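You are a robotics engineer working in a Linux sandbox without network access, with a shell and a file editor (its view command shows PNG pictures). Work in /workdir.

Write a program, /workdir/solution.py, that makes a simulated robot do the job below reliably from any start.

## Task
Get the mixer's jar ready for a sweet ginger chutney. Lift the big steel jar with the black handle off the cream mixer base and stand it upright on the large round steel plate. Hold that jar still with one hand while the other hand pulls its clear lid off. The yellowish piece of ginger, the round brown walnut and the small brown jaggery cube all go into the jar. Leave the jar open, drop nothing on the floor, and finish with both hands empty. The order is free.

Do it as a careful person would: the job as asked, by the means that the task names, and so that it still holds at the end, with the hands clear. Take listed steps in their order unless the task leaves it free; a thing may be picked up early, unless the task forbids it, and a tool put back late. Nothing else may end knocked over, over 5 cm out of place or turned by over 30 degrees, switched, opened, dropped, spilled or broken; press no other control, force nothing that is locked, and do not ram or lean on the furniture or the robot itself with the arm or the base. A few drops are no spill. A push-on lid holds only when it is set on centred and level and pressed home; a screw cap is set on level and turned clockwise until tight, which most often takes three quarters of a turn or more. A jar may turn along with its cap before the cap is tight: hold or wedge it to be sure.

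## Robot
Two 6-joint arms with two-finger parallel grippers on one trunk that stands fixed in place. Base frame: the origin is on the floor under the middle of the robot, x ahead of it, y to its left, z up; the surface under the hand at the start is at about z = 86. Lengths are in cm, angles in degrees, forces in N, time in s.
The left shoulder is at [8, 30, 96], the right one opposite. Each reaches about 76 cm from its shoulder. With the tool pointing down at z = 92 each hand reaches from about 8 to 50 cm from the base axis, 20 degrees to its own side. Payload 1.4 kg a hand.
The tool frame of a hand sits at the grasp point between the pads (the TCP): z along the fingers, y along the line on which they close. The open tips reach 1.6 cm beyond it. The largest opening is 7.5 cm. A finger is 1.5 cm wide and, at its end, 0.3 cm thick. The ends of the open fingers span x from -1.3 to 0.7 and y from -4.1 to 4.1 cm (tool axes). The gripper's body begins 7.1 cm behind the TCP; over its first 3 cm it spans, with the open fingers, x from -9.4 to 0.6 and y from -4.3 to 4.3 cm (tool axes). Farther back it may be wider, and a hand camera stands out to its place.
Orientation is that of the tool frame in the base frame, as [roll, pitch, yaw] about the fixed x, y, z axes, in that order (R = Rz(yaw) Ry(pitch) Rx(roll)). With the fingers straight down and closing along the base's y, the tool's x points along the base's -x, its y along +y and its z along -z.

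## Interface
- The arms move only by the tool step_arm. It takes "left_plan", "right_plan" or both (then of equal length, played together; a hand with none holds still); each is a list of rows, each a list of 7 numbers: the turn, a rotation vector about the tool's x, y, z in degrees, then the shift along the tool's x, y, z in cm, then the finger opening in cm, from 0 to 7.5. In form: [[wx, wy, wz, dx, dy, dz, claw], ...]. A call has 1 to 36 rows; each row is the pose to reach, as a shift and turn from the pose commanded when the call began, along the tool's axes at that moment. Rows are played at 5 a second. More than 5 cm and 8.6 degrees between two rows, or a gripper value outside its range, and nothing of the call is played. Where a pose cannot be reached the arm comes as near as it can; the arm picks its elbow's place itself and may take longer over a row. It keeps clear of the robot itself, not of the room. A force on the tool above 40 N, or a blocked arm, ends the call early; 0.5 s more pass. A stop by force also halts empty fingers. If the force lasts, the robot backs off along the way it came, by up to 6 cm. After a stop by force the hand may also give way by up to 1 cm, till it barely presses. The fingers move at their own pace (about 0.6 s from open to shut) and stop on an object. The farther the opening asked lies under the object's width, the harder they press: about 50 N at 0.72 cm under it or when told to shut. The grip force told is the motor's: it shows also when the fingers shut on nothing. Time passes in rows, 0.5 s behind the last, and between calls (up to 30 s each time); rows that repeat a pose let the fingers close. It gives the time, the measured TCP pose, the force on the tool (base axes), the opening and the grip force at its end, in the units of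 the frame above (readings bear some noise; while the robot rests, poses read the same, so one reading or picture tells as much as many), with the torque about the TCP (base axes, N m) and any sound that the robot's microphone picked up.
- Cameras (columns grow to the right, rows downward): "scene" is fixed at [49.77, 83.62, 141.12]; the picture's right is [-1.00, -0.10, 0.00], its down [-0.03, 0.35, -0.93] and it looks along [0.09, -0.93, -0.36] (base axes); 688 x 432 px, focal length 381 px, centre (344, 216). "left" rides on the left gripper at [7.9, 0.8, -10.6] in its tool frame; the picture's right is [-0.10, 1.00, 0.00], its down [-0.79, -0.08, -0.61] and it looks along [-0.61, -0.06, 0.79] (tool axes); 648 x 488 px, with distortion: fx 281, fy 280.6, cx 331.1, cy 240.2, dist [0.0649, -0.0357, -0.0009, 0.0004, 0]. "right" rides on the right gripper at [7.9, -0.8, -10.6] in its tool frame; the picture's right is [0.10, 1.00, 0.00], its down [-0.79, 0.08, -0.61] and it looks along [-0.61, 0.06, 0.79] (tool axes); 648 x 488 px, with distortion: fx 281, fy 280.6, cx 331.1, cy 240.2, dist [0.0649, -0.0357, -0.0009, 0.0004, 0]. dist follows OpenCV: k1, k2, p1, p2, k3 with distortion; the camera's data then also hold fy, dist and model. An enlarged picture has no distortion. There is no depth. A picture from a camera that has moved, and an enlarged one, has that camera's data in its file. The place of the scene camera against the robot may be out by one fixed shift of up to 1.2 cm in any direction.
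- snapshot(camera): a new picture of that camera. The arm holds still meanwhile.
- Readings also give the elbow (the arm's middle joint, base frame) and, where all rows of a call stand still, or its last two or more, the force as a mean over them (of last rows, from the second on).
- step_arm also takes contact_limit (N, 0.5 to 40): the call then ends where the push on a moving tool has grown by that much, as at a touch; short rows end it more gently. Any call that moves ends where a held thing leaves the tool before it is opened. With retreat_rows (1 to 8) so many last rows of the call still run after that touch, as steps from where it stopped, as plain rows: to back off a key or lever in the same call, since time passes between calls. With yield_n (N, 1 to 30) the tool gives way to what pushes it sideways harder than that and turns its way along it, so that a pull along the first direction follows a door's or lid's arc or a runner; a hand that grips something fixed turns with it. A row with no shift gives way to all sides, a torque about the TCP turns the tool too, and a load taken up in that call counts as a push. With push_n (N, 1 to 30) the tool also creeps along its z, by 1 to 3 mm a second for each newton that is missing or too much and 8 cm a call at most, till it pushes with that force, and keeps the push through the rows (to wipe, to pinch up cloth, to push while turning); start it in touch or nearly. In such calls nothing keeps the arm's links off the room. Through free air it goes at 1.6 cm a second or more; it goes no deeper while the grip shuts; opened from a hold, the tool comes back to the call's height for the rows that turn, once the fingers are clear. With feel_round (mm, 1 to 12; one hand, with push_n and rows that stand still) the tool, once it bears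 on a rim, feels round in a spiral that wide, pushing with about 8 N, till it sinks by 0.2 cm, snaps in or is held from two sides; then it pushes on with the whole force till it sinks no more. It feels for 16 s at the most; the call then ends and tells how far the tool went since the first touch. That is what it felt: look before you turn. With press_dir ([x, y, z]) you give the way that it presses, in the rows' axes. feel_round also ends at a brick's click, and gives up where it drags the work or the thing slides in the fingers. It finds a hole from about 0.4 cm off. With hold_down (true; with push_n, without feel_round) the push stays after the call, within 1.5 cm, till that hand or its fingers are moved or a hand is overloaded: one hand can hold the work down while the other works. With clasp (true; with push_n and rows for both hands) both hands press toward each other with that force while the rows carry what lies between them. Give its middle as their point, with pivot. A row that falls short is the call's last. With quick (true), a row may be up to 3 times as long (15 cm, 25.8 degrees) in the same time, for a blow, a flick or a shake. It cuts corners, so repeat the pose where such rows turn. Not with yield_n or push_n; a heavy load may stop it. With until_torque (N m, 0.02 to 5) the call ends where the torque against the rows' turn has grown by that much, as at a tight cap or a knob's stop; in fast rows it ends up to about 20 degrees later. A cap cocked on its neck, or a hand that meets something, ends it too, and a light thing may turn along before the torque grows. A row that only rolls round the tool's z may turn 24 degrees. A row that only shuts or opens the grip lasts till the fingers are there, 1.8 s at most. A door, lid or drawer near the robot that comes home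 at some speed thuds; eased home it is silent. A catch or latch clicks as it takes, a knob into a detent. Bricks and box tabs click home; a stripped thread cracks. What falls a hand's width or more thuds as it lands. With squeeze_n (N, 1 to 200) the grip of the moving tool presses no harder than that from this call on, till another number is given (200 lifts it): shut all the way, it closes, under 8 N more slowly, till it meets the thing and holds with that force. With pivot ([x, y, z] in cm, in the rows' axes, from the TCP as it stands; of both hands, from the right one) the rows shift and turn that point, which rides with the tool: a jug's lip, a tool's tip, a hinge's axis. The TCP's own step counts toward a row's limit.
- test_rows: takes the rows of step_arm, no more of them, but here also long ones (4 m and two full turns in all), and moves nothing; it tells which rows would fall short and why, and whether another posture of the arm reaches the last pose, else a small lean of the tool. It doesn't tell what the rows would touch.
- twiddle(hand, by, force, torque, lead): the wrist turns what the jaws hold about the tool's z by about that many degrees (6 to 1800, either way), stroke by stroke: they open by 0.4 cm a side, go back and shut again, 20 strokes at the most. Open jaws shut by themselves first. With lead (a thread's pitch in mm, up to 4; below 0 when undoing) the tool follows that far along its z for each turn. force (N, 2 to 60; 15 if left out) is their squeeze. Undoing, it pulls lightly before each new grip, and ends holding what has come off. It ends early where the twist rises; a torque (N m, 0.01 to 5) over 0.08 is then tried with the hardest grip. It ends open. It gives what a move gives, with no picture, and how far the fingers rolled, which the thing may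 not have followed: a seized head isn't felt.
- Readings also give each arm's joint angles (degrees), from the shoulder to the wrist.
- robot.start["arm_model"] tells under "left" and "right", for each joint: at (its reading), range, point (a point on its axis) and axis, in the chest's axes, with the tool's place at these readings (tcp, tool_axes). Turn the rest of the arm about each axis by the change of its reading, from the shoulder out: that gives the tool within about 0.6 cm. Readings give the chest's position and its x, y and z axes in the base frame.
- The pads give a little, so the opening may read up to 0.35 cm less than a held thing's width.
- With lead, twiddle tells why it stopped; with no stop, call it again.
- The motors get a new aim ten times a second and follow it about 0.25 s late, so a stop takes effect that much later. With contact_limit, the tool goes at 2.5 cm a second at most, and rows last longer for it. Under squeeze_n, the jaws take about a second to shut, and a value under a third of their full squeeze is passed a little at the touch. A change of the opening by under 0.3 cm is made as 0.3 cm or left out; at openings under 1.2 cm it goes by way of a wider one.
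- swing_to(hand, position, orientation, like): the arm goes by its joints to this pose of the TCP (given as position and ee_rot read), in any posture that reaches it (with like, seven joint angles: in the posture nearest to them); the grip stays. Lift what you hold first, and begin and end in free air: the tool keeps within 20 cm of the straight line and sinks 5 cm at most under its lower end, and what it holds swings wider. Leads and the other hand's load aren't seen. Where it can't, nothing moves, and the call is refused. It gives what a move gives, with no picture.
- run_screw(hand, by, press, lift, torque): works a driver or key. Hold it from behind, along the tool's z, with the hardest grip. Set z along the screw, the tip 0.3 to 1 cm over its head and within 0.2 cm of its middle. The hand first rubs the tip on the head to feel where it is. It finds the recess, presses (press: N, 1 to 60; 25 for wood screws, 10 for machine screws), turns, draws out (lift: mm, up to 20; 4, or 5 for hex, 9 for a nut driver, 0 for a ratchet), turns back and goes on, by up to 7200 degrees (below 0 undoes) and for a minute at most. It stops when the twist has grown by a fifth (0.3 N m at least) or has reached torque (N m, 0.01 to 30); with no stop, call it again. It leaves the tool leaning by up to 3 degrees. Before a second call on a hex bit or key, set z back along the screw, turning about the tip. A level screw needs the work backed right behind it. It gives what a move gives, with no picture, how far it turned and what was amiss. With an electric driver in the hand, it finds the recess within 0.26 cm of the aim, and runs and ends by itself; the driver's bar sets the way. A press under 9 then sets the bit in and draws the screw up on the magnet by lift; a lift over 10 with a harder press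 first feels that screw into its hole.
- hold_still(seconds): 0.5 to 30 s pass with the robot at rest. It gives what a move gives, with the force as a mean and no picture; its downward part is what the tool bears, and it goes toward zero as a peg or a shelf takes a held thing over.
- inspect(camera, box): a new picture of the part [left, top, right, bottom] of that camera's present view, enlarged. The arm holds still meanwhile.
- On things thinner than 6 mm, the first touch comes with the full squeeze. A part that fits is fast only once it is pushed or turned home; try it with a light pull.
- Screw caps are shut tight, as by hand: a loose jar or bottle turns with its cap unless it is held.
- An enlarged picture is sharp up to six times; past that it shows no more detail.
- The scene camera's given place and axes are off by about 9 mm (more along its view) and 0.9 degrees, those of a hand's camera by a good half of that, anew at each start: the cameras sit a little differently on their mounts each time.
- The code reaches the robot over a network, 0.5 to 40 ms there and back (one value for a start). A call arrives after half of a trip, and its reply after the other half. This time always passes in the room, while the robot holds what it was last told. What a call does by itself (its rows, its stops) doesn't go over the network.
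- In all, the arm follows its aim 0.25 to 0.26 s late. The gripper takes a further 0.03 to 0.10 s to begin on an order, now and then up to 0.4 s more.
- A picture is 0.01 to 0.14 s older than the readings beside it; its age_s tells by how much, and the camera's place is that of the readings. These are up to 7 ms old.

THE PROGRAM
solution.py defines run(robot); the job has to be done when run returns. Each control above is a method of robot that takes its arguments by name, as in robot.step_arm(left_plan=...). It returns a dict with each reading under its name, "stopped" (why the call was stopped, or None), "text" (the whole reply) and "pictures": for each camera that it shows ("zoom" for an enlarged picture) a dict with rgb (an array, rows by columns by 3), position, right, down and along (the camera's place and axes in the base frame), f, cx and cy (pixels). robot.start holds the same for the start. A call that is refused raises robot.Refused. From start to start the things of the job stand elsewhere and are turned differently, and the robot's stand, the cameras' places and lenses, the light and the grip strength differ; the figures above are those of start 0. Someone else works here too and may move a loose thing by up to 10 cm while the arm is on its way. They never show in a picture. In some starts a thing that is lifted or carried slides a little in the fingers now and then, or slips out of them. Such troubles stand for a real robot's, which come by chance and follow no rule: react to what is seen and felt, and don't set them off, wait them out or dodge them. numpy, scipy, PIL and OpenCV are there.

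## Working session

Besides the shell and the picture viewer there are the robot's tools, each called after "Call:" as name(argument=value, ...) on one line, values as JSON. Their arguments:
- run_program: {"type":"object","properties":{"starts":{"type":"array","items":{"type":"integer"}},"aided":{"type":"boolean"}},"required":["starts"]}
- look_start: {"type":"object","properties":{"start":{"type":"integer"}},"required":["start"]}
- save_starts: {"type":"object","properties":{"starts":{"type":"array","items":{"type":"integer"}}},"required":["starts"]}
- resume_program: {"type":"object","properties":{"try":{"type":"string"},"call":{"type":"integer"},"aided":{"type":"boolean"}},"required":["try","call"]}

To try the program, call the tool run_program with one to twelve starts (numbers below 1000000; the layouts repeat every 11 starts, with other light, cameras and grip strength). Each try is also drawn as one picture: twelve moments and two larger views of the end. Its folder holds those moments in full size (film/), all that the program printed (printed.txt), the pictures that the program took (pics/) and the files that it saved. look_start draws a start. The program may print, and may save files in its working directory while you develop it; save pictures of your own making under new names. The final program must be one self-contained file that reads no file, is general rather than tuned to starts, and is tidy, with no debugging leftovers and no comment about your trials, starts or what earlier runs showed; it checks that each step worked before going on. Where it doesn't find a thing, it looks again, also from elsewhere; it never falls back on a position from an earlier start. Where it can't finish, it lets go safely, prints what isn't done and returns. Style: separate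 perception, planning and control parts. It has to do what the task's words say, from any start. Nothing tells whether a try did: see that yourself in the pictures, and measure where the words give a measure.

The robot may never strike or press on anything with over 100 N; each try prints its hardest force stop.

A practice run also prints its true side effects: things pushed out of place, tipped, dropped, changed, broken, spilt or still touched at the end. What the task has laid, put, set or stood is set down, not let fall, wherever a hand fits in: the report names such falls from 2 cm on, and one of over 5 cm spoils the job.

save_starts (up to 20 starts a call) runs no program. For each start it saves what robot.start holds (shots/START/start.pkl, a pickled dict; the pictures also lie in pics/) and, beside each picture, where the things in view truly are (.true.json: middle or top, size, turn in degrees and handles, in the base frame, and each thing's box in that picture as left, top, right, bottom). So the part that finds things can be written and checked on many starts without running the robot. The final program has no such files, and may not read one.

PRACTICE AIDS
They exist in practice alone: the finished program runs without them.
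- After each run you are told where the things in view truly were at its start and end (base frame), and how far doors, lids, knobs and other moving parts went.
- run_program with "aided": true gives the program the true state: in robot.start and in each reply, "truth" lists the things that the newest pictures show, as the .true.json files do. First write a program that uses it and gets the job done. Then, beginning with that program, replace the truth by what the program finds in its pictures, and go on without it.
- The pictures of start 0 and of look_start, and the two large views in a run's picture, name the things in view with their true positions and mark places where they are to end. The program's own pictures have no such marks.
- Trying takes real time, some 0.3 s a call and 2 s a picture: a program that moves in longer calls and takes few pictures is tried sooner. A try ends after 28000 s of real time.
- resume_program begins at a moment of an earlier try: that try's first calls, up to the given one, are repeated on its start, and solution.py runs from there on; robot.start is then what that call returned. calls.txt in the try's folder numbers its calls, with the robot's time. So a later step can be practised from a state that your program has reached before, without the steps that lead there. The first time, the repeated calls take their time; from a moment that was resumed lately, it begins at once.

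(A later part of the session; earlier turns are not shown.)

View /workdir/v/a.png

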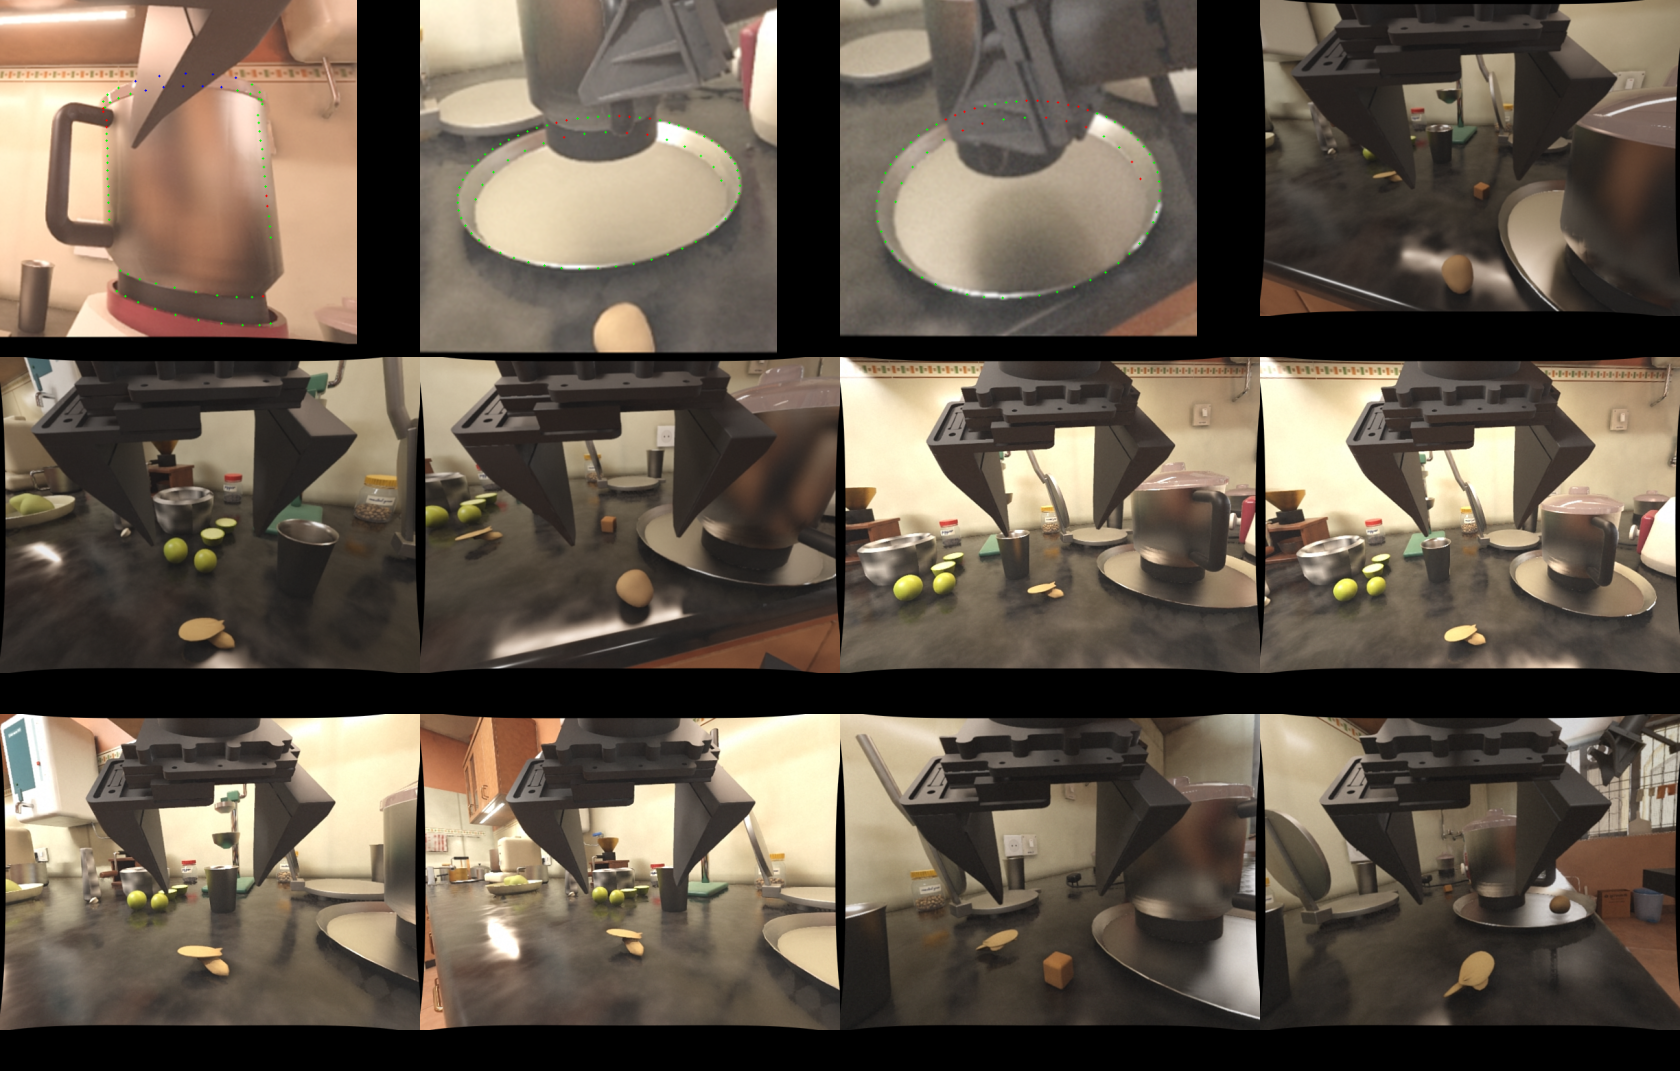

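```bash
cd /workdir && wc -l src/*.py dev/*.py && cat src/a_head.py src/b_kinematics.py src/c_view.py
```

```text
    36 src/a_head.py
   136 src/b_kinematics.py
   101 src/c_view.py
   213 src/d_calib.py
   202 src/e_outline.py
   162 src/f_counter.py
   214 src/g_space.py
   301 src/h_plan.py
   154 src/i_control.py
   448 src/j_job.py
     8 dev/ed.py
    95 dev/lib.py
    16 dev/t1.py
    11 dev/t10.py
    10 dev/t11.py
    19 dev/t12.py
    16 dev/t13.py
    28 dev/t14.py
     4 dev/t15.py
    30 dev/t16.py
    13 dev/t17.py
    13 dev/t18.py
    46 dev/t19.py
    11 dev/t2.py
     8 dev/t20.py
    24 dev/t3.py
    14 dev/t4.py
    16 dev/t5.py
    16 dev/t6.py
    18 dev/t7.py
    18 dev/t8.py
    14 dev/t9.py
    55 dev/wrap.py
  2470 total
"""Stand the mixer's jar on the plate, pull its lid off and put the ingredients in.

Lengths are in cm, angles in degrees and forces in N, all in the base frame.
Parts: measures, kinematics, perception, planning, control and the job itself.
"""
import collections
import functools
import itertools
from dataclasses import dataclass, field, replace

import cv2
import numpy as np
from scipy import sparse
from scipy.sparse.csgraph import dijkstra
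from scipy.spatial import cKDTree
from scipy.spatial.transform import Rotation

# ======================================================================================
# Measures
# ======================================================================================

HANDS = ("left", "right")
OTHER = {"left": "right", "right": "left"}
OUTWARD = {"left": 1, "right": -1}
UP = np.array([0.0, 0.0, 1.0])
WIDE_OPEN = 7.5
COUNTER_Z = 86.0

# The things of the job. Heights on the jar count from its foot.
MIXER_SEAT_Z = COUNTER_Z + 15.0
PLATE_FLOOR_Z = COUNTER_Z + 0.4
PLATE_RADIUS, PLATE_HEIGHT = 12.2, 1.6
JAR_RADIUS, JAR_HEIGHT, JAR_FOOT_RADIUS = 6.5, 15.0, 4.95
HANDLE_REACH, HANDLE_RADIUS, HANDLE_LOW, HANDLE_HIGH = 10.6, 0.75, 5.0, 13.7
LID_RADIUS, LID_HEIGHT, KNOB_RADIUS = 6.85, 3.9, 1.65


# ======================================================================================
# Kinematics
# ======================================================================================

READING_OFFSET = 0.8 * UP  # over the counter, the arms stand this much higher than they read
ARM_BASE = {hand: np.array([6.0, 30.0 * OUTWARD[hand], 96.0]) + READING_OFFSET for hand in HANDS}
LINKS = np.array([[2, 0, 0], [0, 0, 26.4], [24.5, 0, 6], [7.4, 0, 0], [0, 0, 0]], float)
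WRIST_TO_TCP = np.array([4.4, 0.0, 16.62])
JOINT_LOW = np.array([-145, -88, 14.5, -88, -88, -118.0])
JOINT_HIGH = np.array([145, 118, 175, 88, 88, 118.0])
STIFFNESS = np.radians([8000, 8000, 8000, 1000, 1000, 1000])  # N cm per degree
LEVEL_TOOL = np.array([[0, 0, 1.0], [0, 1, 0], [-1, 0, 0]])


def unit(v):
    return v / np.maximum(np.linalg.norm(v, axis=-1, keepdims=True), 1e-9)


def toward(heading):
    """Level unit vector for a compass heading."""
    a = np.radians(heading)
    return np.stack([np.cos(a), np.sin(a), np.zeros_like(a)], -1)


def bearing(v):
    return np.degrees(np.arctan2(v[..., 1], v[..., 0]))


def level_length(v):
    return np.hypot(v[..., 0], v[..., 1])


def wrap(angle, period=360):
    return (angle + period / 2) % period - period / 2


def at_height(point, z):
    point = np.array(point, float)
    point[..., 2] = z
    return point


def arm_distance(points):
    """Level distance to the nearer arm's base."""
    return np.min([level_length(points - base) for base in ARM_BASE.values()], axis=0)


def turn(axis, angle):
    """Rotation matrices about the coordinate axis 0, 1 or 2."""
    a = np.radians(angle)
    i, j = (axis + 1) % 3, (axis + 2) % 3
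    m = np.zeros(np.shape(a) + (3, 3))
    m[..., axis, axis] = 1
    m[..., i, i] = m[..., j, j] = np.cos(a)
    m[..., j, i], m[..., i, j] = np.sin(a), -np.sin(a)
    return m


def rotate(matrices, vectors):
    return np.einsum("...ij,...j->...i", matrices, vectors)


def tool_axes(heading, pitch, roll=0):
    """Tool pointing along a heading, pitched below the level, camera underneath."""
    return turn(2, heading) @ turn(1, pitch) @ LEVEL_TOOL @ turn(2, roll)


def pitch_of(tool):
    return -np.degrees(np.arcsin(tool[2, 2]))


def chain(hand, q):
    """Joint origins, joint axes, TCP and tool axes for joint angles q (..., 6)."""
    q = np.asarray(q, float)
    point = np.broadcast_to(ARM_BASE[hand], q.shape[:-1] + (3,))
    frame, origins, axes = np.eye(3), [], []
    for j, (axis, zero) in enumerate(((2, 0), (1, 0), (1, -90), (1, 0), (2, 0))):
        frame = frame @ turn(axis, q[..., j] + zero)
        origins.append(point)
        axes.append(frame[..., axis])
        point = point + frame @ LINKS[j]
    frame = frame @ LEVEL_TOOL @ turn(2, q[..., 5])
    return (np.stack(origins + [point], -2), np.stack(axes + [frame[..., 2]], -2),
            point + frame @ WRIST_TO_TCP, frame)


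def forward(hand, q):
    return chain(hand, q)[2:]


def inverse(hand, position, axes, margin=0.0):
    """Joint angles for tool poses: NaN where out of reach or within margin of a joint's end.

    With no margin, the angles that come nearest.
    """
    wrist = position - axes @ WRIST_TO_TCP - ARM_BASE[hand]
    yaw = bearing(wrist)
    local = turn(2, -yaw) @ axes
    swing = np.degrees(np.arcsin(np.clip(local[..., 1, 2], -1, 1)))
    dip = np.arctan2(-local[..., 2, 2], local[..., 0, 2])
    out = level_length(wrist) - LINKS[0, 0] - LINKS[3, 0] * np.cos(dip)
    rise = wrist[..., 2] + LINKS[3, 0] * np.sin(dip)
    upper, fore = np.linalg.norm(LINKS[1:3], axis=1)
    cosine = (out ** 2 + rise ** 2 - upper ** 2 - fore ** 2) / (2 * upper * fore)
    bend = np.arccos(np.clip(cosine, -1, 1))
    shoulder = np.degrees(np.arctan2(out, rise)
                          - np.arctan2(fore * np.sin(bend), upper + fore * np.cos(bend)))
    elbow = np.degrees(bend + np.arctan2(LINKS[2, 2], LINKS[2, 0]))
    dip = np.degrees(dip)
    rest = np.swapaxes(turn(1, dip) @ turn(2, swing) @ LEVEL_TOOL, -1, -2) @ local
    q = np.stack([yaw, shoulder, elbow, dip - shoulder - elbow + 90, swing,
                  bearing(rest[..., 0])], -1)
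    if margin is None:
        return q
    inside = ((q >= JOINT_LOW + margin) & (q <= JOINT_HIGH - margin)).all(-1)
    return np.where((inside & (abs(cosine) <= 1))[..., None], q, np.nan)


def lever_arms(hand, q, point):
    """Travel of a point that rides with the tool, per radian of each joint (..., 6, 3)."""
    origins, axes = chain(hand, q)[:2]
    return np.cross(axes, point[..., None, :] - origins)


def own_torque(hand, q):
    """Rough torque of the arm's own weight on each joint, in N m."""
    origins, axes, tcp, _ = chain(hand, q)
    ends = np.concatenate([origins[..., 1:, :], tcp[..., None, :]], -2)
    torque = np.zeros(np.shape(q))
    for link, weight, share in ((1, 14, 0.5), (2, 10, 0.5), (3, 8, 0.7), (5, 9, 0.35)):
        middle = origins[..., link, :] * (1 - share) + ends[..., link, :] * share
        lever = np.cross(axes, middle[..., None, :] - origins)[..., 2]
        torque[..., :link + 1] -= weight * lever[..., :link + 1] / 100
    return torque


# ======================================================================================
# Perception: pictures
# ======================================================================================

EDGE_DIRECTIONS, EDGE_SPREADS = 12, (1.2, 1.9, 3.0, 5.0)
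FINGERTIPS = np.array([[0.5, 3.9, 1.55], [0.5, -3.9, 1.55]])


def finger_corners(gap, side):
    """Corners of one wedge-shaped finger, in the tool frame."""
    corners = np.array([(0.7, 0, 1.6), (0.7, 0.3, 1.6), (-1.3, 0, 1.6), (0.6, 2.8, -5),
                        (0.6, 2.8, -7.5), (0.6, 0, -7.5), (-9.4, 0, -5.5), (-9.4, 0, -8)])
    return (corners + [0, gap / 2, 0]) * [1, side, 1]


class View:
    """An undistorted picture from a hand camera, with the camera's pose."""

    def __init__(self, picture, hand, joints, gap):
        self.hand, self.joints, self.gap = hand, joints, gap
        self.focal = np.array([picture["f"], picture.get("fy", picture["f"])])
        self.centre = np.array([picture["cx"], picture["cy"]])
        self.position = np.array(picture["position"], float) + READING_OFFSET
        self.axes = Rotation.from_matrix(
            np.transpose([picture["right"], picture["down"], picture["along"]])).as_matrix()
        tcp, tool = forward(hand, joints)
        self.mount = ((self.position - tcp) @ tool, tool.T @ self.axes)

        self.rgb = np.ascontiguousarray(picture["rgb"])
        self.clear = np.full(self.rgb.shape[:2], 255, np.uint8)
        if picture.get("dist") is not None:
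            lens = np.array([[self.focal[0], 0, self.centre[0]],
                             [0, self.focal[1], self.centre[1]], [0, 0, 1]])
            self.rgb, self.clear = (cv2.undistort(image, lens, np.array(picture["dist"], float))
                                    for image in (self.rgb, self.clear))
        self._frame = self.clear

    def mask_gripper(self, tcp, tool):
        """Note which pixels the hand's own gripper leaves clear."""
        clear = self._frame.copy()
        body = np.array(list(itertools.product((0.6, -9.4), (-4.6, 4.6), (-5.4, -12))))
        for part in (finger_corners(self.gap, 1), finger_corners(self.gap, -1), body):
            corners = np.clip(self.project(tcp + part @ tool.T), -3e4, 3e4).astype(np.int32)
            cv2.fillConvexPoly(clear, cv2.convexHull(corners), 0)
        self.clear = cv2.erode(clear, np.ones((3, 3)), borderValue=0) > 250

    def project(self, points):
        local = (points - self.position) @ self.axes
        return self.centre + self.focal * local[..., :2] / np.maximum(local[..., 2:], 1e-2)

    def local_rays(self, pixels):
        slope = (np.asarray(pixels, float) - self.centre) / self.focal
        return unit(np.concatenate([slope, np.ones_like(slope[..., :1])], -1))

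    def rays(self, pixels):
        return self.local_rays(pixels) @ self.axes.T

    def on_plane(self, pixels, z):
        rays = self.rays(pixels)
        return self.position + rays * (z - self.position[2]) / np.minimum(rays[..., 2:], -1e-3)

    def index(self, pixels):
        """Row and column for each pixel, kept inside the picture."""
        rows, columns = self.clear.shape
        return (np.clip(np.rint(pixels[..., 1]), 0, rows - 1).astype(int),
                np.clip(np.rint(pixels[..., 0]), 0, columns - 1).astype(int))

    def shows(self, points):
        return self.clear[self.index(self.project(points))]

    def features(self):
        """Rays (camera frame) and descriptors of distinctive spots."""
        grey = cv2.createCLAHE(2, (4, 4)).apply(cv2.cvtColor(self.rgb, cv2.COLOR_RGB2GRAY))
        mask = cv2.erode(self.clear.astype(np.uint8), np.ones((15, 15)))
        spots, looks = cv2.SIFT_create(1500, contrastThreshold=0.015).detectAndCompute(grey, mask)
        if len(spots) < 20:
            return None
        return (self.local_rays([spot.pt for spot in spots]),
                np.sqrt(looks / looks.sum(1, keepdims=True)))

    @functools.lru_cache(maxsize=40)
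    def edges(self, spread):
        """Edge strength (0 to 255) for each direction of the edge's normal, blurred by spread."""
        image = cv2.GaussianBlur(np.log(self.rgb.astype(np.float32) + 25), (0, 0), 1.0)
        gx, gy = (cv2.Sobel(image, cv2.CV_32F, k, 1 - k) / 8 for k in (1, 0))
        xx, yy, xy = (cv2.transform(product, np.full((1, 3), 1 / 3)) for product in (gx * gx, gy * gy, gx * gy))
        angle, power = 0.5 * np.arctan2(2 * xy, xx - yy), xx + yy
        rows, columns = np.indices(power.shape, np.float32)
        crest = self.clear.copy()
        for way in (1, -1):
            crest &= power >= cv2.remap(power, columns + way * np.cos(angle),
                                        rows + way * np.sin(angle), cv2.INTER_LINEAR)
        strength, angle = power[crest] / (power[crest] + 0.022 ** 2), angle[crest]
        layers = []
        for normal in np.arange(EDGE_DIRECTIONS) * np.pi / EDGE_DIRECTIONS:
            layer = np.zeros_like(power)
            layer[crest] = strength * np.cos(angle - normal) ** 20
            blurred = cv2.GaussianBlur(layer, (0, 0), spread)
            layers.append(cv2.convertScaleAbs(blurred, alpha=255 * 2.5 * spread))
        return np.stack(layers, -1)
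```

```bash
cd /workdir && cat src/d_calib.py src/e_outline.py
```

```text
# ======================================================================================
# Perception: where the hands truly are
# ======================================================================================


def epipolar_error(baseline, rays_a, rays_b):
    """Angle (radians) by which two rays from the ends of a baseline miss each other."""
    normal_a, normal_b = np.cross(unit(baseline), rays_a), np.cross(unit(baseline), rays_b)
    return (normal_a * rays_b).sum(-1) / np.sqrt((normal_a ** 2 + normal_b ** 2).sum(-1) + 1e-4)


def common_spots(view_a, features_a, view_b, features_b):
    """Rays, in each camera's frame, to the spots that both views show."""
    if features_a is None or features_b is None:
        return None
    likeness = features_a[1] @ features_b[1].T
    first = np.arange(len(likeness))
    second = likeness.argmax(1)
    best = likeness[first, second]
    mutual = likeness.argmax(0)[second] == first
    likeness[first, second] = 0
    keep = mutual & (1 - best < 0.78 ** 2 * (1 - likeness.max(1)))
    a, b = features_a[0][first[keep]], features_b[0][second[keep]]
    error = epipolar_error(view_b.position - view_a.position, a @ view_a.axes.T, b @ view_b.axes.T)
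    keep = (abs(error) < 0.09) & (np.linalg.norm(a - b, axis=1) > 0.01)
    if keep.sum() < 12:
        return None
    a, b = a[keep], b[keep]
    _, inliers = cv2.findEssentialMat(a[:, :2] / a[:, 2:], b[:, :2] / b[:, 2:], np.eye(3),
                                      cv2.RANSAC, 0.999, 0.004)
    if inliers is None or np.count_nonzero(inliers) < 12:
        return None
    keep = np.flatnonzero(inliers)
    keep = keep[::len(keep) // 70 + 1]
    return a[keep], b[keep]


def fingertip_rays(views):
    """Rays (camera frame) to the open fingertips: they stay dark while the scenery changes."""
    view = views[0]
    grey = np.sort([other.rgb.mean(2) for other in views], axis=0)[len(views) // 3:].mean(0)
    grey = cv2.GaussianBlur(grey, (0, 0), 0.7)
    rays = []
    for tip in FINGERTIPS:
        root = tip * [1, 1.15, 1] - [0.3, 0, 4]
        local = (np.array([tip, root]) - view.mount[0]) @ view.mount[1]
        (u, v), (root_u, root_v) = np.rint(view.centre + view.focal * local[:, :2] / local[:, 2:]).astype(int)
        finger, scenery = grey[root_v, root_u], np.median(grey[v - 25:v + 5, u - 25:u + 25])
        _, labels = cv2.connectedComponents((grey < (finger + scenery) / 2).astype(np.uint8))
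        rows, columns = np.nonzero(labels[v - 25:v + 25, u - 30:u + 30] == labels[root_v, root_u])
        if scenery < finger + 20 or not len(rows) or rows[0] == 0 or (rows < rows[0] + 3).sum() > 25:
            return None
        rays.append(view.local_rays([u - 30 + columns[rows < rows[0] + 2].mean(), v - 25 + rows[0]]))
    return np.array(rays)


@dataclass(eq=False)
class Landmark:
    """A point of known height, and where some views show it in their cameras' frames."""
    height: float
    sized: bool  # whether a view also tells how far away it is
    sightings: list = field(default_factory=list)

    def add(self, view, point):
        self.sightings.append((view, (point - view.position) @ view.axes))

    def fit(self):
        """The point's likeliest place, each sighting's miss and the weights of those misses."""
        sights = np.array([view.axes @ point for view, point in self.sightings])
        points = sights + [view.position for view, _ in self.sightings]
        distance = np.linalg.norm(sights, axis=1)[:, None, None]
        along = sights[:, :, None] * sights[:, None] / distance ** 2
        weights = trusted = ((np.eye(3) - along) / ((0.05 if self.sized else 0.12) + 0.002 * distance)
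                             + self.sized * along / (0.15 + 0.0002 * distance ** 2))
        for _ in range(5):
            level = np.linalg.lstsq(trusted[..., :2].reshape(-1, 2),
                                    rotate(trusted, points - self.height * UP).ravel(), rcond=None)[0]
            misses = np.r_[level, self.height] - points
            sizes = np.linalg.norm(rotate(weights, misses), axis=1)[:, None, None]
            trusted = weights / np.hypot(1, sizes / (3 + np.median(sizes)))
        return np.r_[level, self.height], misses, trusted


class Calibration:
    """Learns from overlapping pictures how far each arm lies off its motor readings.

    Per arm it estimates six joint offsets, the give of six joints under load and the
    camera's seat on its mount; per picture, the play that is left in the joints.
    """

    ARM_PRIOR = np.r_[np.zeros(7), 0.025, 0.025, 0.5, 0.5, 0.5, np.zeros(6)]
    ARM_SPREAD = np.array([0.9, 0.9, 0.9, 2.5, 2.5, 2.5, 1e-3, 0.04, 0.06, 0.4, 0.4, 0.4,
                           0.35, 0.35, 0.35, 0.35, 0.35, 0.35])
    PLAY_SPREAD = np.array([0.12, 0.12, 0.12, 0.3, 0.3, 0.3])
    RAY_NOISE = 0.002

    def __init__(self):
        self.arms = np.tile(self.ARM_PRIOR, (2, 1))
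        self.play = np.zeros((0, 6))
        self.views, self.features, self.matches = [], [], []
        self.fingertips = {}  # hand: (camera mount, rays to the tips)
        self.landmarks = []

    def joint_error(self, hand, joints, load=0.0):
        """True joint angles less their readings; load is the outer torque in N m."""
        arm = self.arms[HANDS.index(hand)]
        return arm[:6] + arm[6:12] * (own_torque(hand, joints) + load)

    def place(self, view, play=0.0):
        """Give the view the pose that its camera truly had."""
        arm = self.arms[HANDS.index(view.hand)]
        error = self.joint_error(view.hand, view.joints)
        tcp, tool = forward(view.hand, view.joints + error + play)
        view.position = tcp + tool @ (view.mount[0] + arm[12:15])
        view.axes = tool @ Rotation.from_rotvec(arm[15:], degrees=True).as_matrix() @ view.mount[1]
        return tcp, tool

    def add(self, view):
        view.mask_gripper(*self.place(view))
        features = view.features()
        likeness = np.array([view.axes[:, 2] @ other.axes[:, 2] for other in self.views])
        distance = np.array([np.linalg.norm(view.position - other.position) for other in self.views])
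        partners = [i for i in np.argsort(distance / 150 - likeness) if distance[i] > 3 and likeness[i] > 0.2]
        for i in partners[:15]:
            rays = common_spots(self.views[i], self.features[i], view, features)
            if rays is not None:
                count = len(rays[0])
                self.matches.append((np.full(count, i), np.full(count, len(self.views)), *rays))
        self.views.append(view)
        self.features.append(features)
        self.play = np.vstack([self.play, np.zeros(6)])

    def _pose_slopes(self):
        """Shift (cm) and turn (radians) of every camera per unit of every parameter."""
        count = len(self.views)
        slopes = np.zeros((count, 6, 36 + 6 * count))
        for i, view in enumerate(self.views):
            _, axes, _, tool = chain(view.hand, view.joints)
            joints = np.radians(np.hstack([lever_arms(view.hand, view.joints, view.position), axes]).T)
            first = 18 * HANDS.index(view.hand)
            slopes[i, :, first:first + 6] = slopes[i, :, 36 + 6 * i:42 + 6 * i] = joints
            slopes[i, :, first + 6:first + 12] = joints * own_torque(view.hand, view.joints)
            slopes[i, :3, first + 12:first + 15] = tool
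            slopes[i, 3:, first + 15:first + 18] = np.radians(tool)
        return slopes.reshape(6 * count, -1)

    def _match_errors(self):
        """Epipolar errors, and their slopes with respect to the camera poses."""
        a, b, rays_a, rays_b = (np.concatenate(part) for part in zip(*self.matches))
        positions = np.array([view.position for view in self.views])
        axes = np.array([view.axes for view in self.views])
        base, rays_a, rays_b = positions[b] - positions[a], rotate(axes[a], rays_a), rotate(axes[b], rays_b)
        error = epipolar_error(base, rays_a, rays_b)
        slopes = np.zeros((len(a), 2, 6))
        for k, nudge in enumerate(np.eye(3) * 1e-5):
            slopes[:, 1, k] = epipolar_error(base + nudge, rays_a, rays_b) - error
            slopes[:, 0, k] = -slopes[:, 1, k]
            slopes[:, 0, 3 + k] = epipolar_error(base, rays_a + np.cross(nudge, rays_a), rays_b) - error
            slopes[:, 1, 3 + k] = epipolar_error(base, rays_a, rays_b + np.cross(nudge, rays_b)) - error
        cells = np.arange(len(a)).repeat(12), (6 * np.column_stack([a, b])[..., None] + np.arange(6)).ravel()
        slopes = sparse.csr_matrix((slopes.ravel() / 1e-5, cells), (len(a), 6 * len(self.views)))
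        return error / self.RAY_NOISE, slopes / self.RAY_NOISE

    def _landmark_errors(self, landmark):
        """How far the sightings miss a landmark that is free to shift level, and the slopes of that."""
        _, misses, weights = landmark.fit()
        slopes = np.zeros((len(misses), 3, len(self.views), 6))
        for k, (view, point) in enumerate(landmark.sightings):
            per_pose = np.hstack([-np.eye(3), np.cross(np.eye(3), view.axes @ point)])
            slopes[k, :, self.views.index(view)] = weights[k] @ per_pose
        loose = weights[..., :2].reshape(-1, 2)
        firm = np.eye(misses.size) - loose @ np.linalg.pinv(loose)
        return firm @ rotate(weights, misses).ravel(), firm @ slopes.reshape(misses.size, -1)

    def _fingertip_errors(self, hand):
        """How far the rays to the fingertips pass them, and the slopes for the camera's seat."""
        (eye, axes), rays = self.fingertips[hand]
        seat = self.arms[HANDS.index(hand), 12:]

        def miss(change):
            turned = Rotation.from_rotvec(change[3:], degrees=True).apply(rays @ axes.T)
            return (unit(FINGERTIPS - eye - change[:3]) - turned).ravel() / (2 * self.RAY_NOISE)

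        return miss(seat), np.transpose([miss(seat + 1e-4 * k) - miss(seat) for k in np.eye(6)]) / 1e-4

    def solve(self, tolerances=(16, 8, 4, 2, 1.5, 1, 1)):
        """Gauss-Newton steps that forgive wrong matches less and less."""
        if not self.matches:
            return
        count = len(self.views)
        trust = np.r_[self.ARM_SPREAD, self.ARM_SPREAD, np.tile(self.PLAY_SPREAD, count)] ** -2
        for tolerance in tolerances:
            poses = self._pose_slopes()
            terms = [(*self._match_errors(), poses, tolerance)]
            terms += [(*self._landmark_errors(mark), poses, 2 * tolerance)
                      for mark in self.landmarks if mark.sightings]
            terms += [(*self._fingertip_errors(hand), np.eye(6, len(trust), 18 * HANDS.index(hand) + 12),
                       2 * tolerance) for hand in self.fingertips]
            curvature = np.diag(trust)
            gradient = trust * np.r_[(self.arms - self.ARM_PRIOR).ravel(), self.play.ravel()]
            for error, slopes, to_parameters, scale in terms:
                weighted = slopes.T @ sparse.diags(1 / (1 + (error / scale) ** 2))
                curvature += to_parameters.T @ (weighted @ slopes) @ to_parameters
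                gradient += to_parameters.T @ (weighted @ error)
            step = np.linalg.solve(curvature, gradient)
            self.arms -= step[:36].reshape(2, 18)
            self.play -= step[36:].reshape(count, 6)
            for view, play in zip(self.views, self.play):
                self.place(view, play)
        for view, play in zip(self.views, self.play):
            view.mask_gripper(*self.place(view, play))


# ======================================================================================
# Perception: the jar, its lid and the plate, by their outlines
#
# An outline is a pair (points, tangents) about the thing's foot, as seen from an eye.
# ======================================================================================

COARSE, FINE = 0.55, 0.2  # how far an edge may lie off an outline


def arc(radius, height, middle, span, count):
    angles = middle + span * ((np.arange(count) + 0.5) / count - 0.5)
    return radius * toward(angles) + height * UP, toward(angles + 90)


def stroke(start, end, count):
    share = (np.arange(count)[:, None] + 0.5) / count
    return start + share * (end - start), np.tile(unit(end - start), (count, 1))


def joined(parts):
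    return tuple(np.concatenate(column) for column in zip(*parts))


def flanks(eye, lower, upper, count):
    """Both sides of a cone between two (radius, height) circles."""
    half = np.degrees(np.arccos(min(0.99, upper[0] / level_length(eye))))
    sides = toward(bearing(eye) + np.array([half, -half]))
    return joined(stroke(lower[0] * side + lower[1] * UP, upper[0] * side + upper[1] * UP, count)
                  for side in sides)


def hidden_by_jar(eye, points):
    sight = points - eye
    share = np.clip(-(sight[:, :2] @ eye[:2]) / (sight[:, :2] ** 2).sum(1), 0, 1)
    nearest = eye + share[:, None] * sight
    return (level_length(nearest) < JAR_RADIUS) & (nearest[:, 2] < JAR_HEIGHT + 1)


def plate_outline(eye):
    return joined([arc(PLATE_RADIUS, PLATE_HEIGHT, 0, 360, 64),
                   arc(10.9, 0.35, bearing(eye) + 180, 200, 16)])


def lid_outline(eye):
    front = bearing(eye)
    parts = [arc(LID_RADIUS, 0, front, 160, 14), arc(LID_RADIUS, 1, front, 160, 10),
             flanks(eye, (LID_RADIUS, 0), (LID_RADIUS, 1), 1)]
    if eye[2] > 0:
        parts += [flanks(eye, (KNOB_RADIUS, 2.8), (KNOB_RADIUS, 3.8), 2),
                  arc(1.5, LID_HEIGHT, front + 180, 80, 3)]
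    return joined(parts)


def handle_spine(eye, yaw):
    """The middle line of the handle's three bars, as far as the jar doesn't hide it."""
    out, low, high = toward(yaw), HANDLE_LOW * UP, HANDLE_HIGH * UP
    points, tangents = joined([
        stroke(HANDLE_REACH * out + low + UP, HANDLE_REACH * out + high - UP, 10),
        stroke(7 * out + high, 9.5 * out + high, 4), stroke(6.6 * out + low, 9.5 * out + low, 4)])
    seen = ~hidden_by_jar(eye, points)
    return points[seen], tangents[seen]


@dataclass
class Jar:
    foot: np.ndarray
    yaw: float = None  # the way its handle points
    lidded: bool = True
    seated: bool = True  # on the mixer base

    def outline(self, eye):
        front = bearing(eye)
        parts = [flanks(eye, (6.0, 4.6), (JAR_RADIUS, 14.6), 14)]
        if self.lidded:
            points, tangents = lid_outline(eye - JAR_HEIGHT * UP)
            parts.append((points + JAR_HEIGHT * UP, tangents))
        else:
            parts.append(arc(6.5, JAR_HEIGHT, front, 360 if eye[2] > JAR_HEIGHT else 140, 32))
        if self.seated:
            parts += [arc(5.6, 0, front, 130, 10), arc(5.4, 1.4, front, 130, 10)]
        else:
            parts += [arc(JAR_FOOT_RADIUS, 0, front, 150, 14)]
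        return joined(parts)


def edge_support(view, outline, near, places, blur):
    """For places close to near: summed edge strength along the outline, and its points in view.

    Edges count when they lie within about blur (cm) of the outline.
    """
    points, tangents = outline
    spread = blur * view.focal[0] / np.linalg.norm(near + points.mean(0) - view.position)
    edges = view.edges(min(EDGE_SPREADS, key=lambda option: abs(np.log(option / spread))))
    along = view.project(near + points + 0.1 * tangents) - view.project(near + points)
    normal = np.rint(np.arctan2(along[:, 0], -along[:, 1]) * EDGE_DIRECTIONS / np.pi).astype(int)
    rows, columns = view.index(view.project(places[:, None] + points))
    seen = view.clear[rows, columns]
    return (edges[rows, columns, normal % EDGE_DIRECTIONS] / 255 * seen).sum(1), seen.sum(1)


def outline_match(views, model, near, places, blur):
    """How well (0 to 1) a thing at each place fits the views; what is out of sight counts little."""
    total, weight = np.zeros(len(places)), np.full(len(places), 10.0)
    for view in views:
        if unit(near - view.position) @ view.axes[:, 2] > 0.2:
            outline = model(view.position - near)
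            strength, seen = edge_support(view, outline, near, places, blur)
            unseen = 0.5 * (len(outline[0]) - seen) / len(views)
            total += strength + 0.2 * unseen
            weight += seen + unseen
    return total / weight


def lattice(extents, steps):
    lines = [np.arange(-np.ceil(extent / step), np.ceil(extent / step) + 1) * step
             for extent, step in zip(extents, np.broadcast_to(steps, 3))]
    return np.stack(np.meshgrid(*lines), -1).reshape(-1, 3)


def refine_place(views, model, place, slack):
    """Best place nearby, with a height that may be out by slack, and its match."""
    height = place[2]
    for step, blur in ((0.4, COARSE), (0.2, FINE), (0.08, FINE)):
        places = place + lattice((4 * step, 4 * step, 2 * step), step)
        match = outline_match(views, model, place, places, blur)
        best = np.argmax(match - 0.03 * ((places[:, 2] - height) / slack) ** 2)
        place = places[best]
    return place, match[best]


def locate(views, model, around, radius, slack=0.5):
    """Place and match of a thing within radius of a point, at about that point's height."""
    nearest = min(np.linalg.norm(view.position - around) for view in views) + radius
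    cells = lattice((min(radius, 5), min(radius, 5), 0), np.clip(nearest / 60, 0.4, 1.25))
    tiles = lattice((max(radius - 5, 0), max(radius - 5, 0), 0), 11)
    tiles = around + tiles[level_length(tiles) < radius + 5]
    places = np.concatenate([tile + cells for tile in tiles])
    match = np.concatenate([outline_match(views, model, tile, tile + cells, COARSE) for tile in tiles])
    peaks = []
    for _ in range(3):
        peak = places[match.argmax()]
        match[level_length(places - peak) < 1.6] = 0
        peaks.append(refine_place(views, model, peak, slack))
    return max(peaks, key=lambda found: found[1])


def apparent_place(view, model, place):
    """Where one view alone shows a thing that is about at place; None if it doesn't show it well."""
    if view.shows(place + model(view.position - place)[0]).mean() < 0.5:
        return None
    sight = unit(place + 5 * UP - view.position)
    aside = unit(np.cross(sight, UP))
    frame = np.array([aside, np.cross(aside, sight), 2.5 * sight])
    for step, blur in ((0.3, COARSE), (0.12, FINE), (0.04, FINE)):
        places = place + lattice(np.array([6, 6, 3]) * step, step) @ frame
        match = outline_match([view], model, place, places, blur)
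        place = places[match.argmax()]
    return place if match.max() > 0.33 else None


def note_sightings(landmark, views, model, place, height):
    """Add to a landmark where the views show the point at that height on a thing's axis."""
    for view in views:
        apparent = apparent_place(view, model, place)
        if apparent is not None:
            landmark.add(view, apparent + height * UP)


def handle_evidence(view, foot, yaw):
    """How much speaks for a dark bar with two edges where the handle would be."""
    points, tangents = handle_spine(view.position - foot, yaw)
    aside = HANDLE_RADIUS * unit(np.cross(tangents, foot + points - view.position))
    evidence = 0.0
    for side in (aside, -aside) if len(points) else ():
        strength, seen = edge_support(view, (points + side, tangents), foot, foot[None], FINE)
        outer, inner = (view.index(view.project(foot + points + share * side)) for share in (1.6, 0.5))
        contrast = np.log((view.rgb[outer].mean(1) + 10) / (view.rgb[inner].mean(1) + 10))
        evidence += strength[0] - 0.4 * seen[0] + contrast.clip(-0.6, 0.4) @ (view.clear[outer] & view.clear[inner])
    return evidence


def handle_yaw(views, jar):
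    """The likeliest yaw of the jar's handle; a hidden handle speaks neither for nor against one."""
    yaws = np.arange(-180, 180, 1.5)
    evidence = np.zeros(len(yaws)) if jar.yaw is None else 4 * np.exp(-(wrap(yaws - jar.yaw) / 25) ** 2)
    for view, foot in clear_views(views, jar.outline, jar.foot, 0.4, 0.25):
        evidence += [handle_evidence(view, foot, yaw) for yaw in yaws]
    return float(bearing(np.exp(evidence - evidence.max()) @ toward(yaws)))


def find_jar(views, guesses, radius, least_match):
    """The jar, as that of the guesses which fits best within radius; None if none fits."""
    found = [locate(views, jar.outline, at_height(jar.foot, MIXER_SEAT_Z if jar.seated else PLATE_FLOOR_Z), radius)
             for jar in guesses]
    (foot, match), jar = max(zip(found, guesses), key=lambda option: option[0][1])
    return replace(jar, foot=foot) if match > least_match else None


def find_plate(views, around, radius, least_match):
    place, match = locate(views, plate_outline, at_height(around, COUNTER_Z), radius)
    return place if match > least_match else None
```

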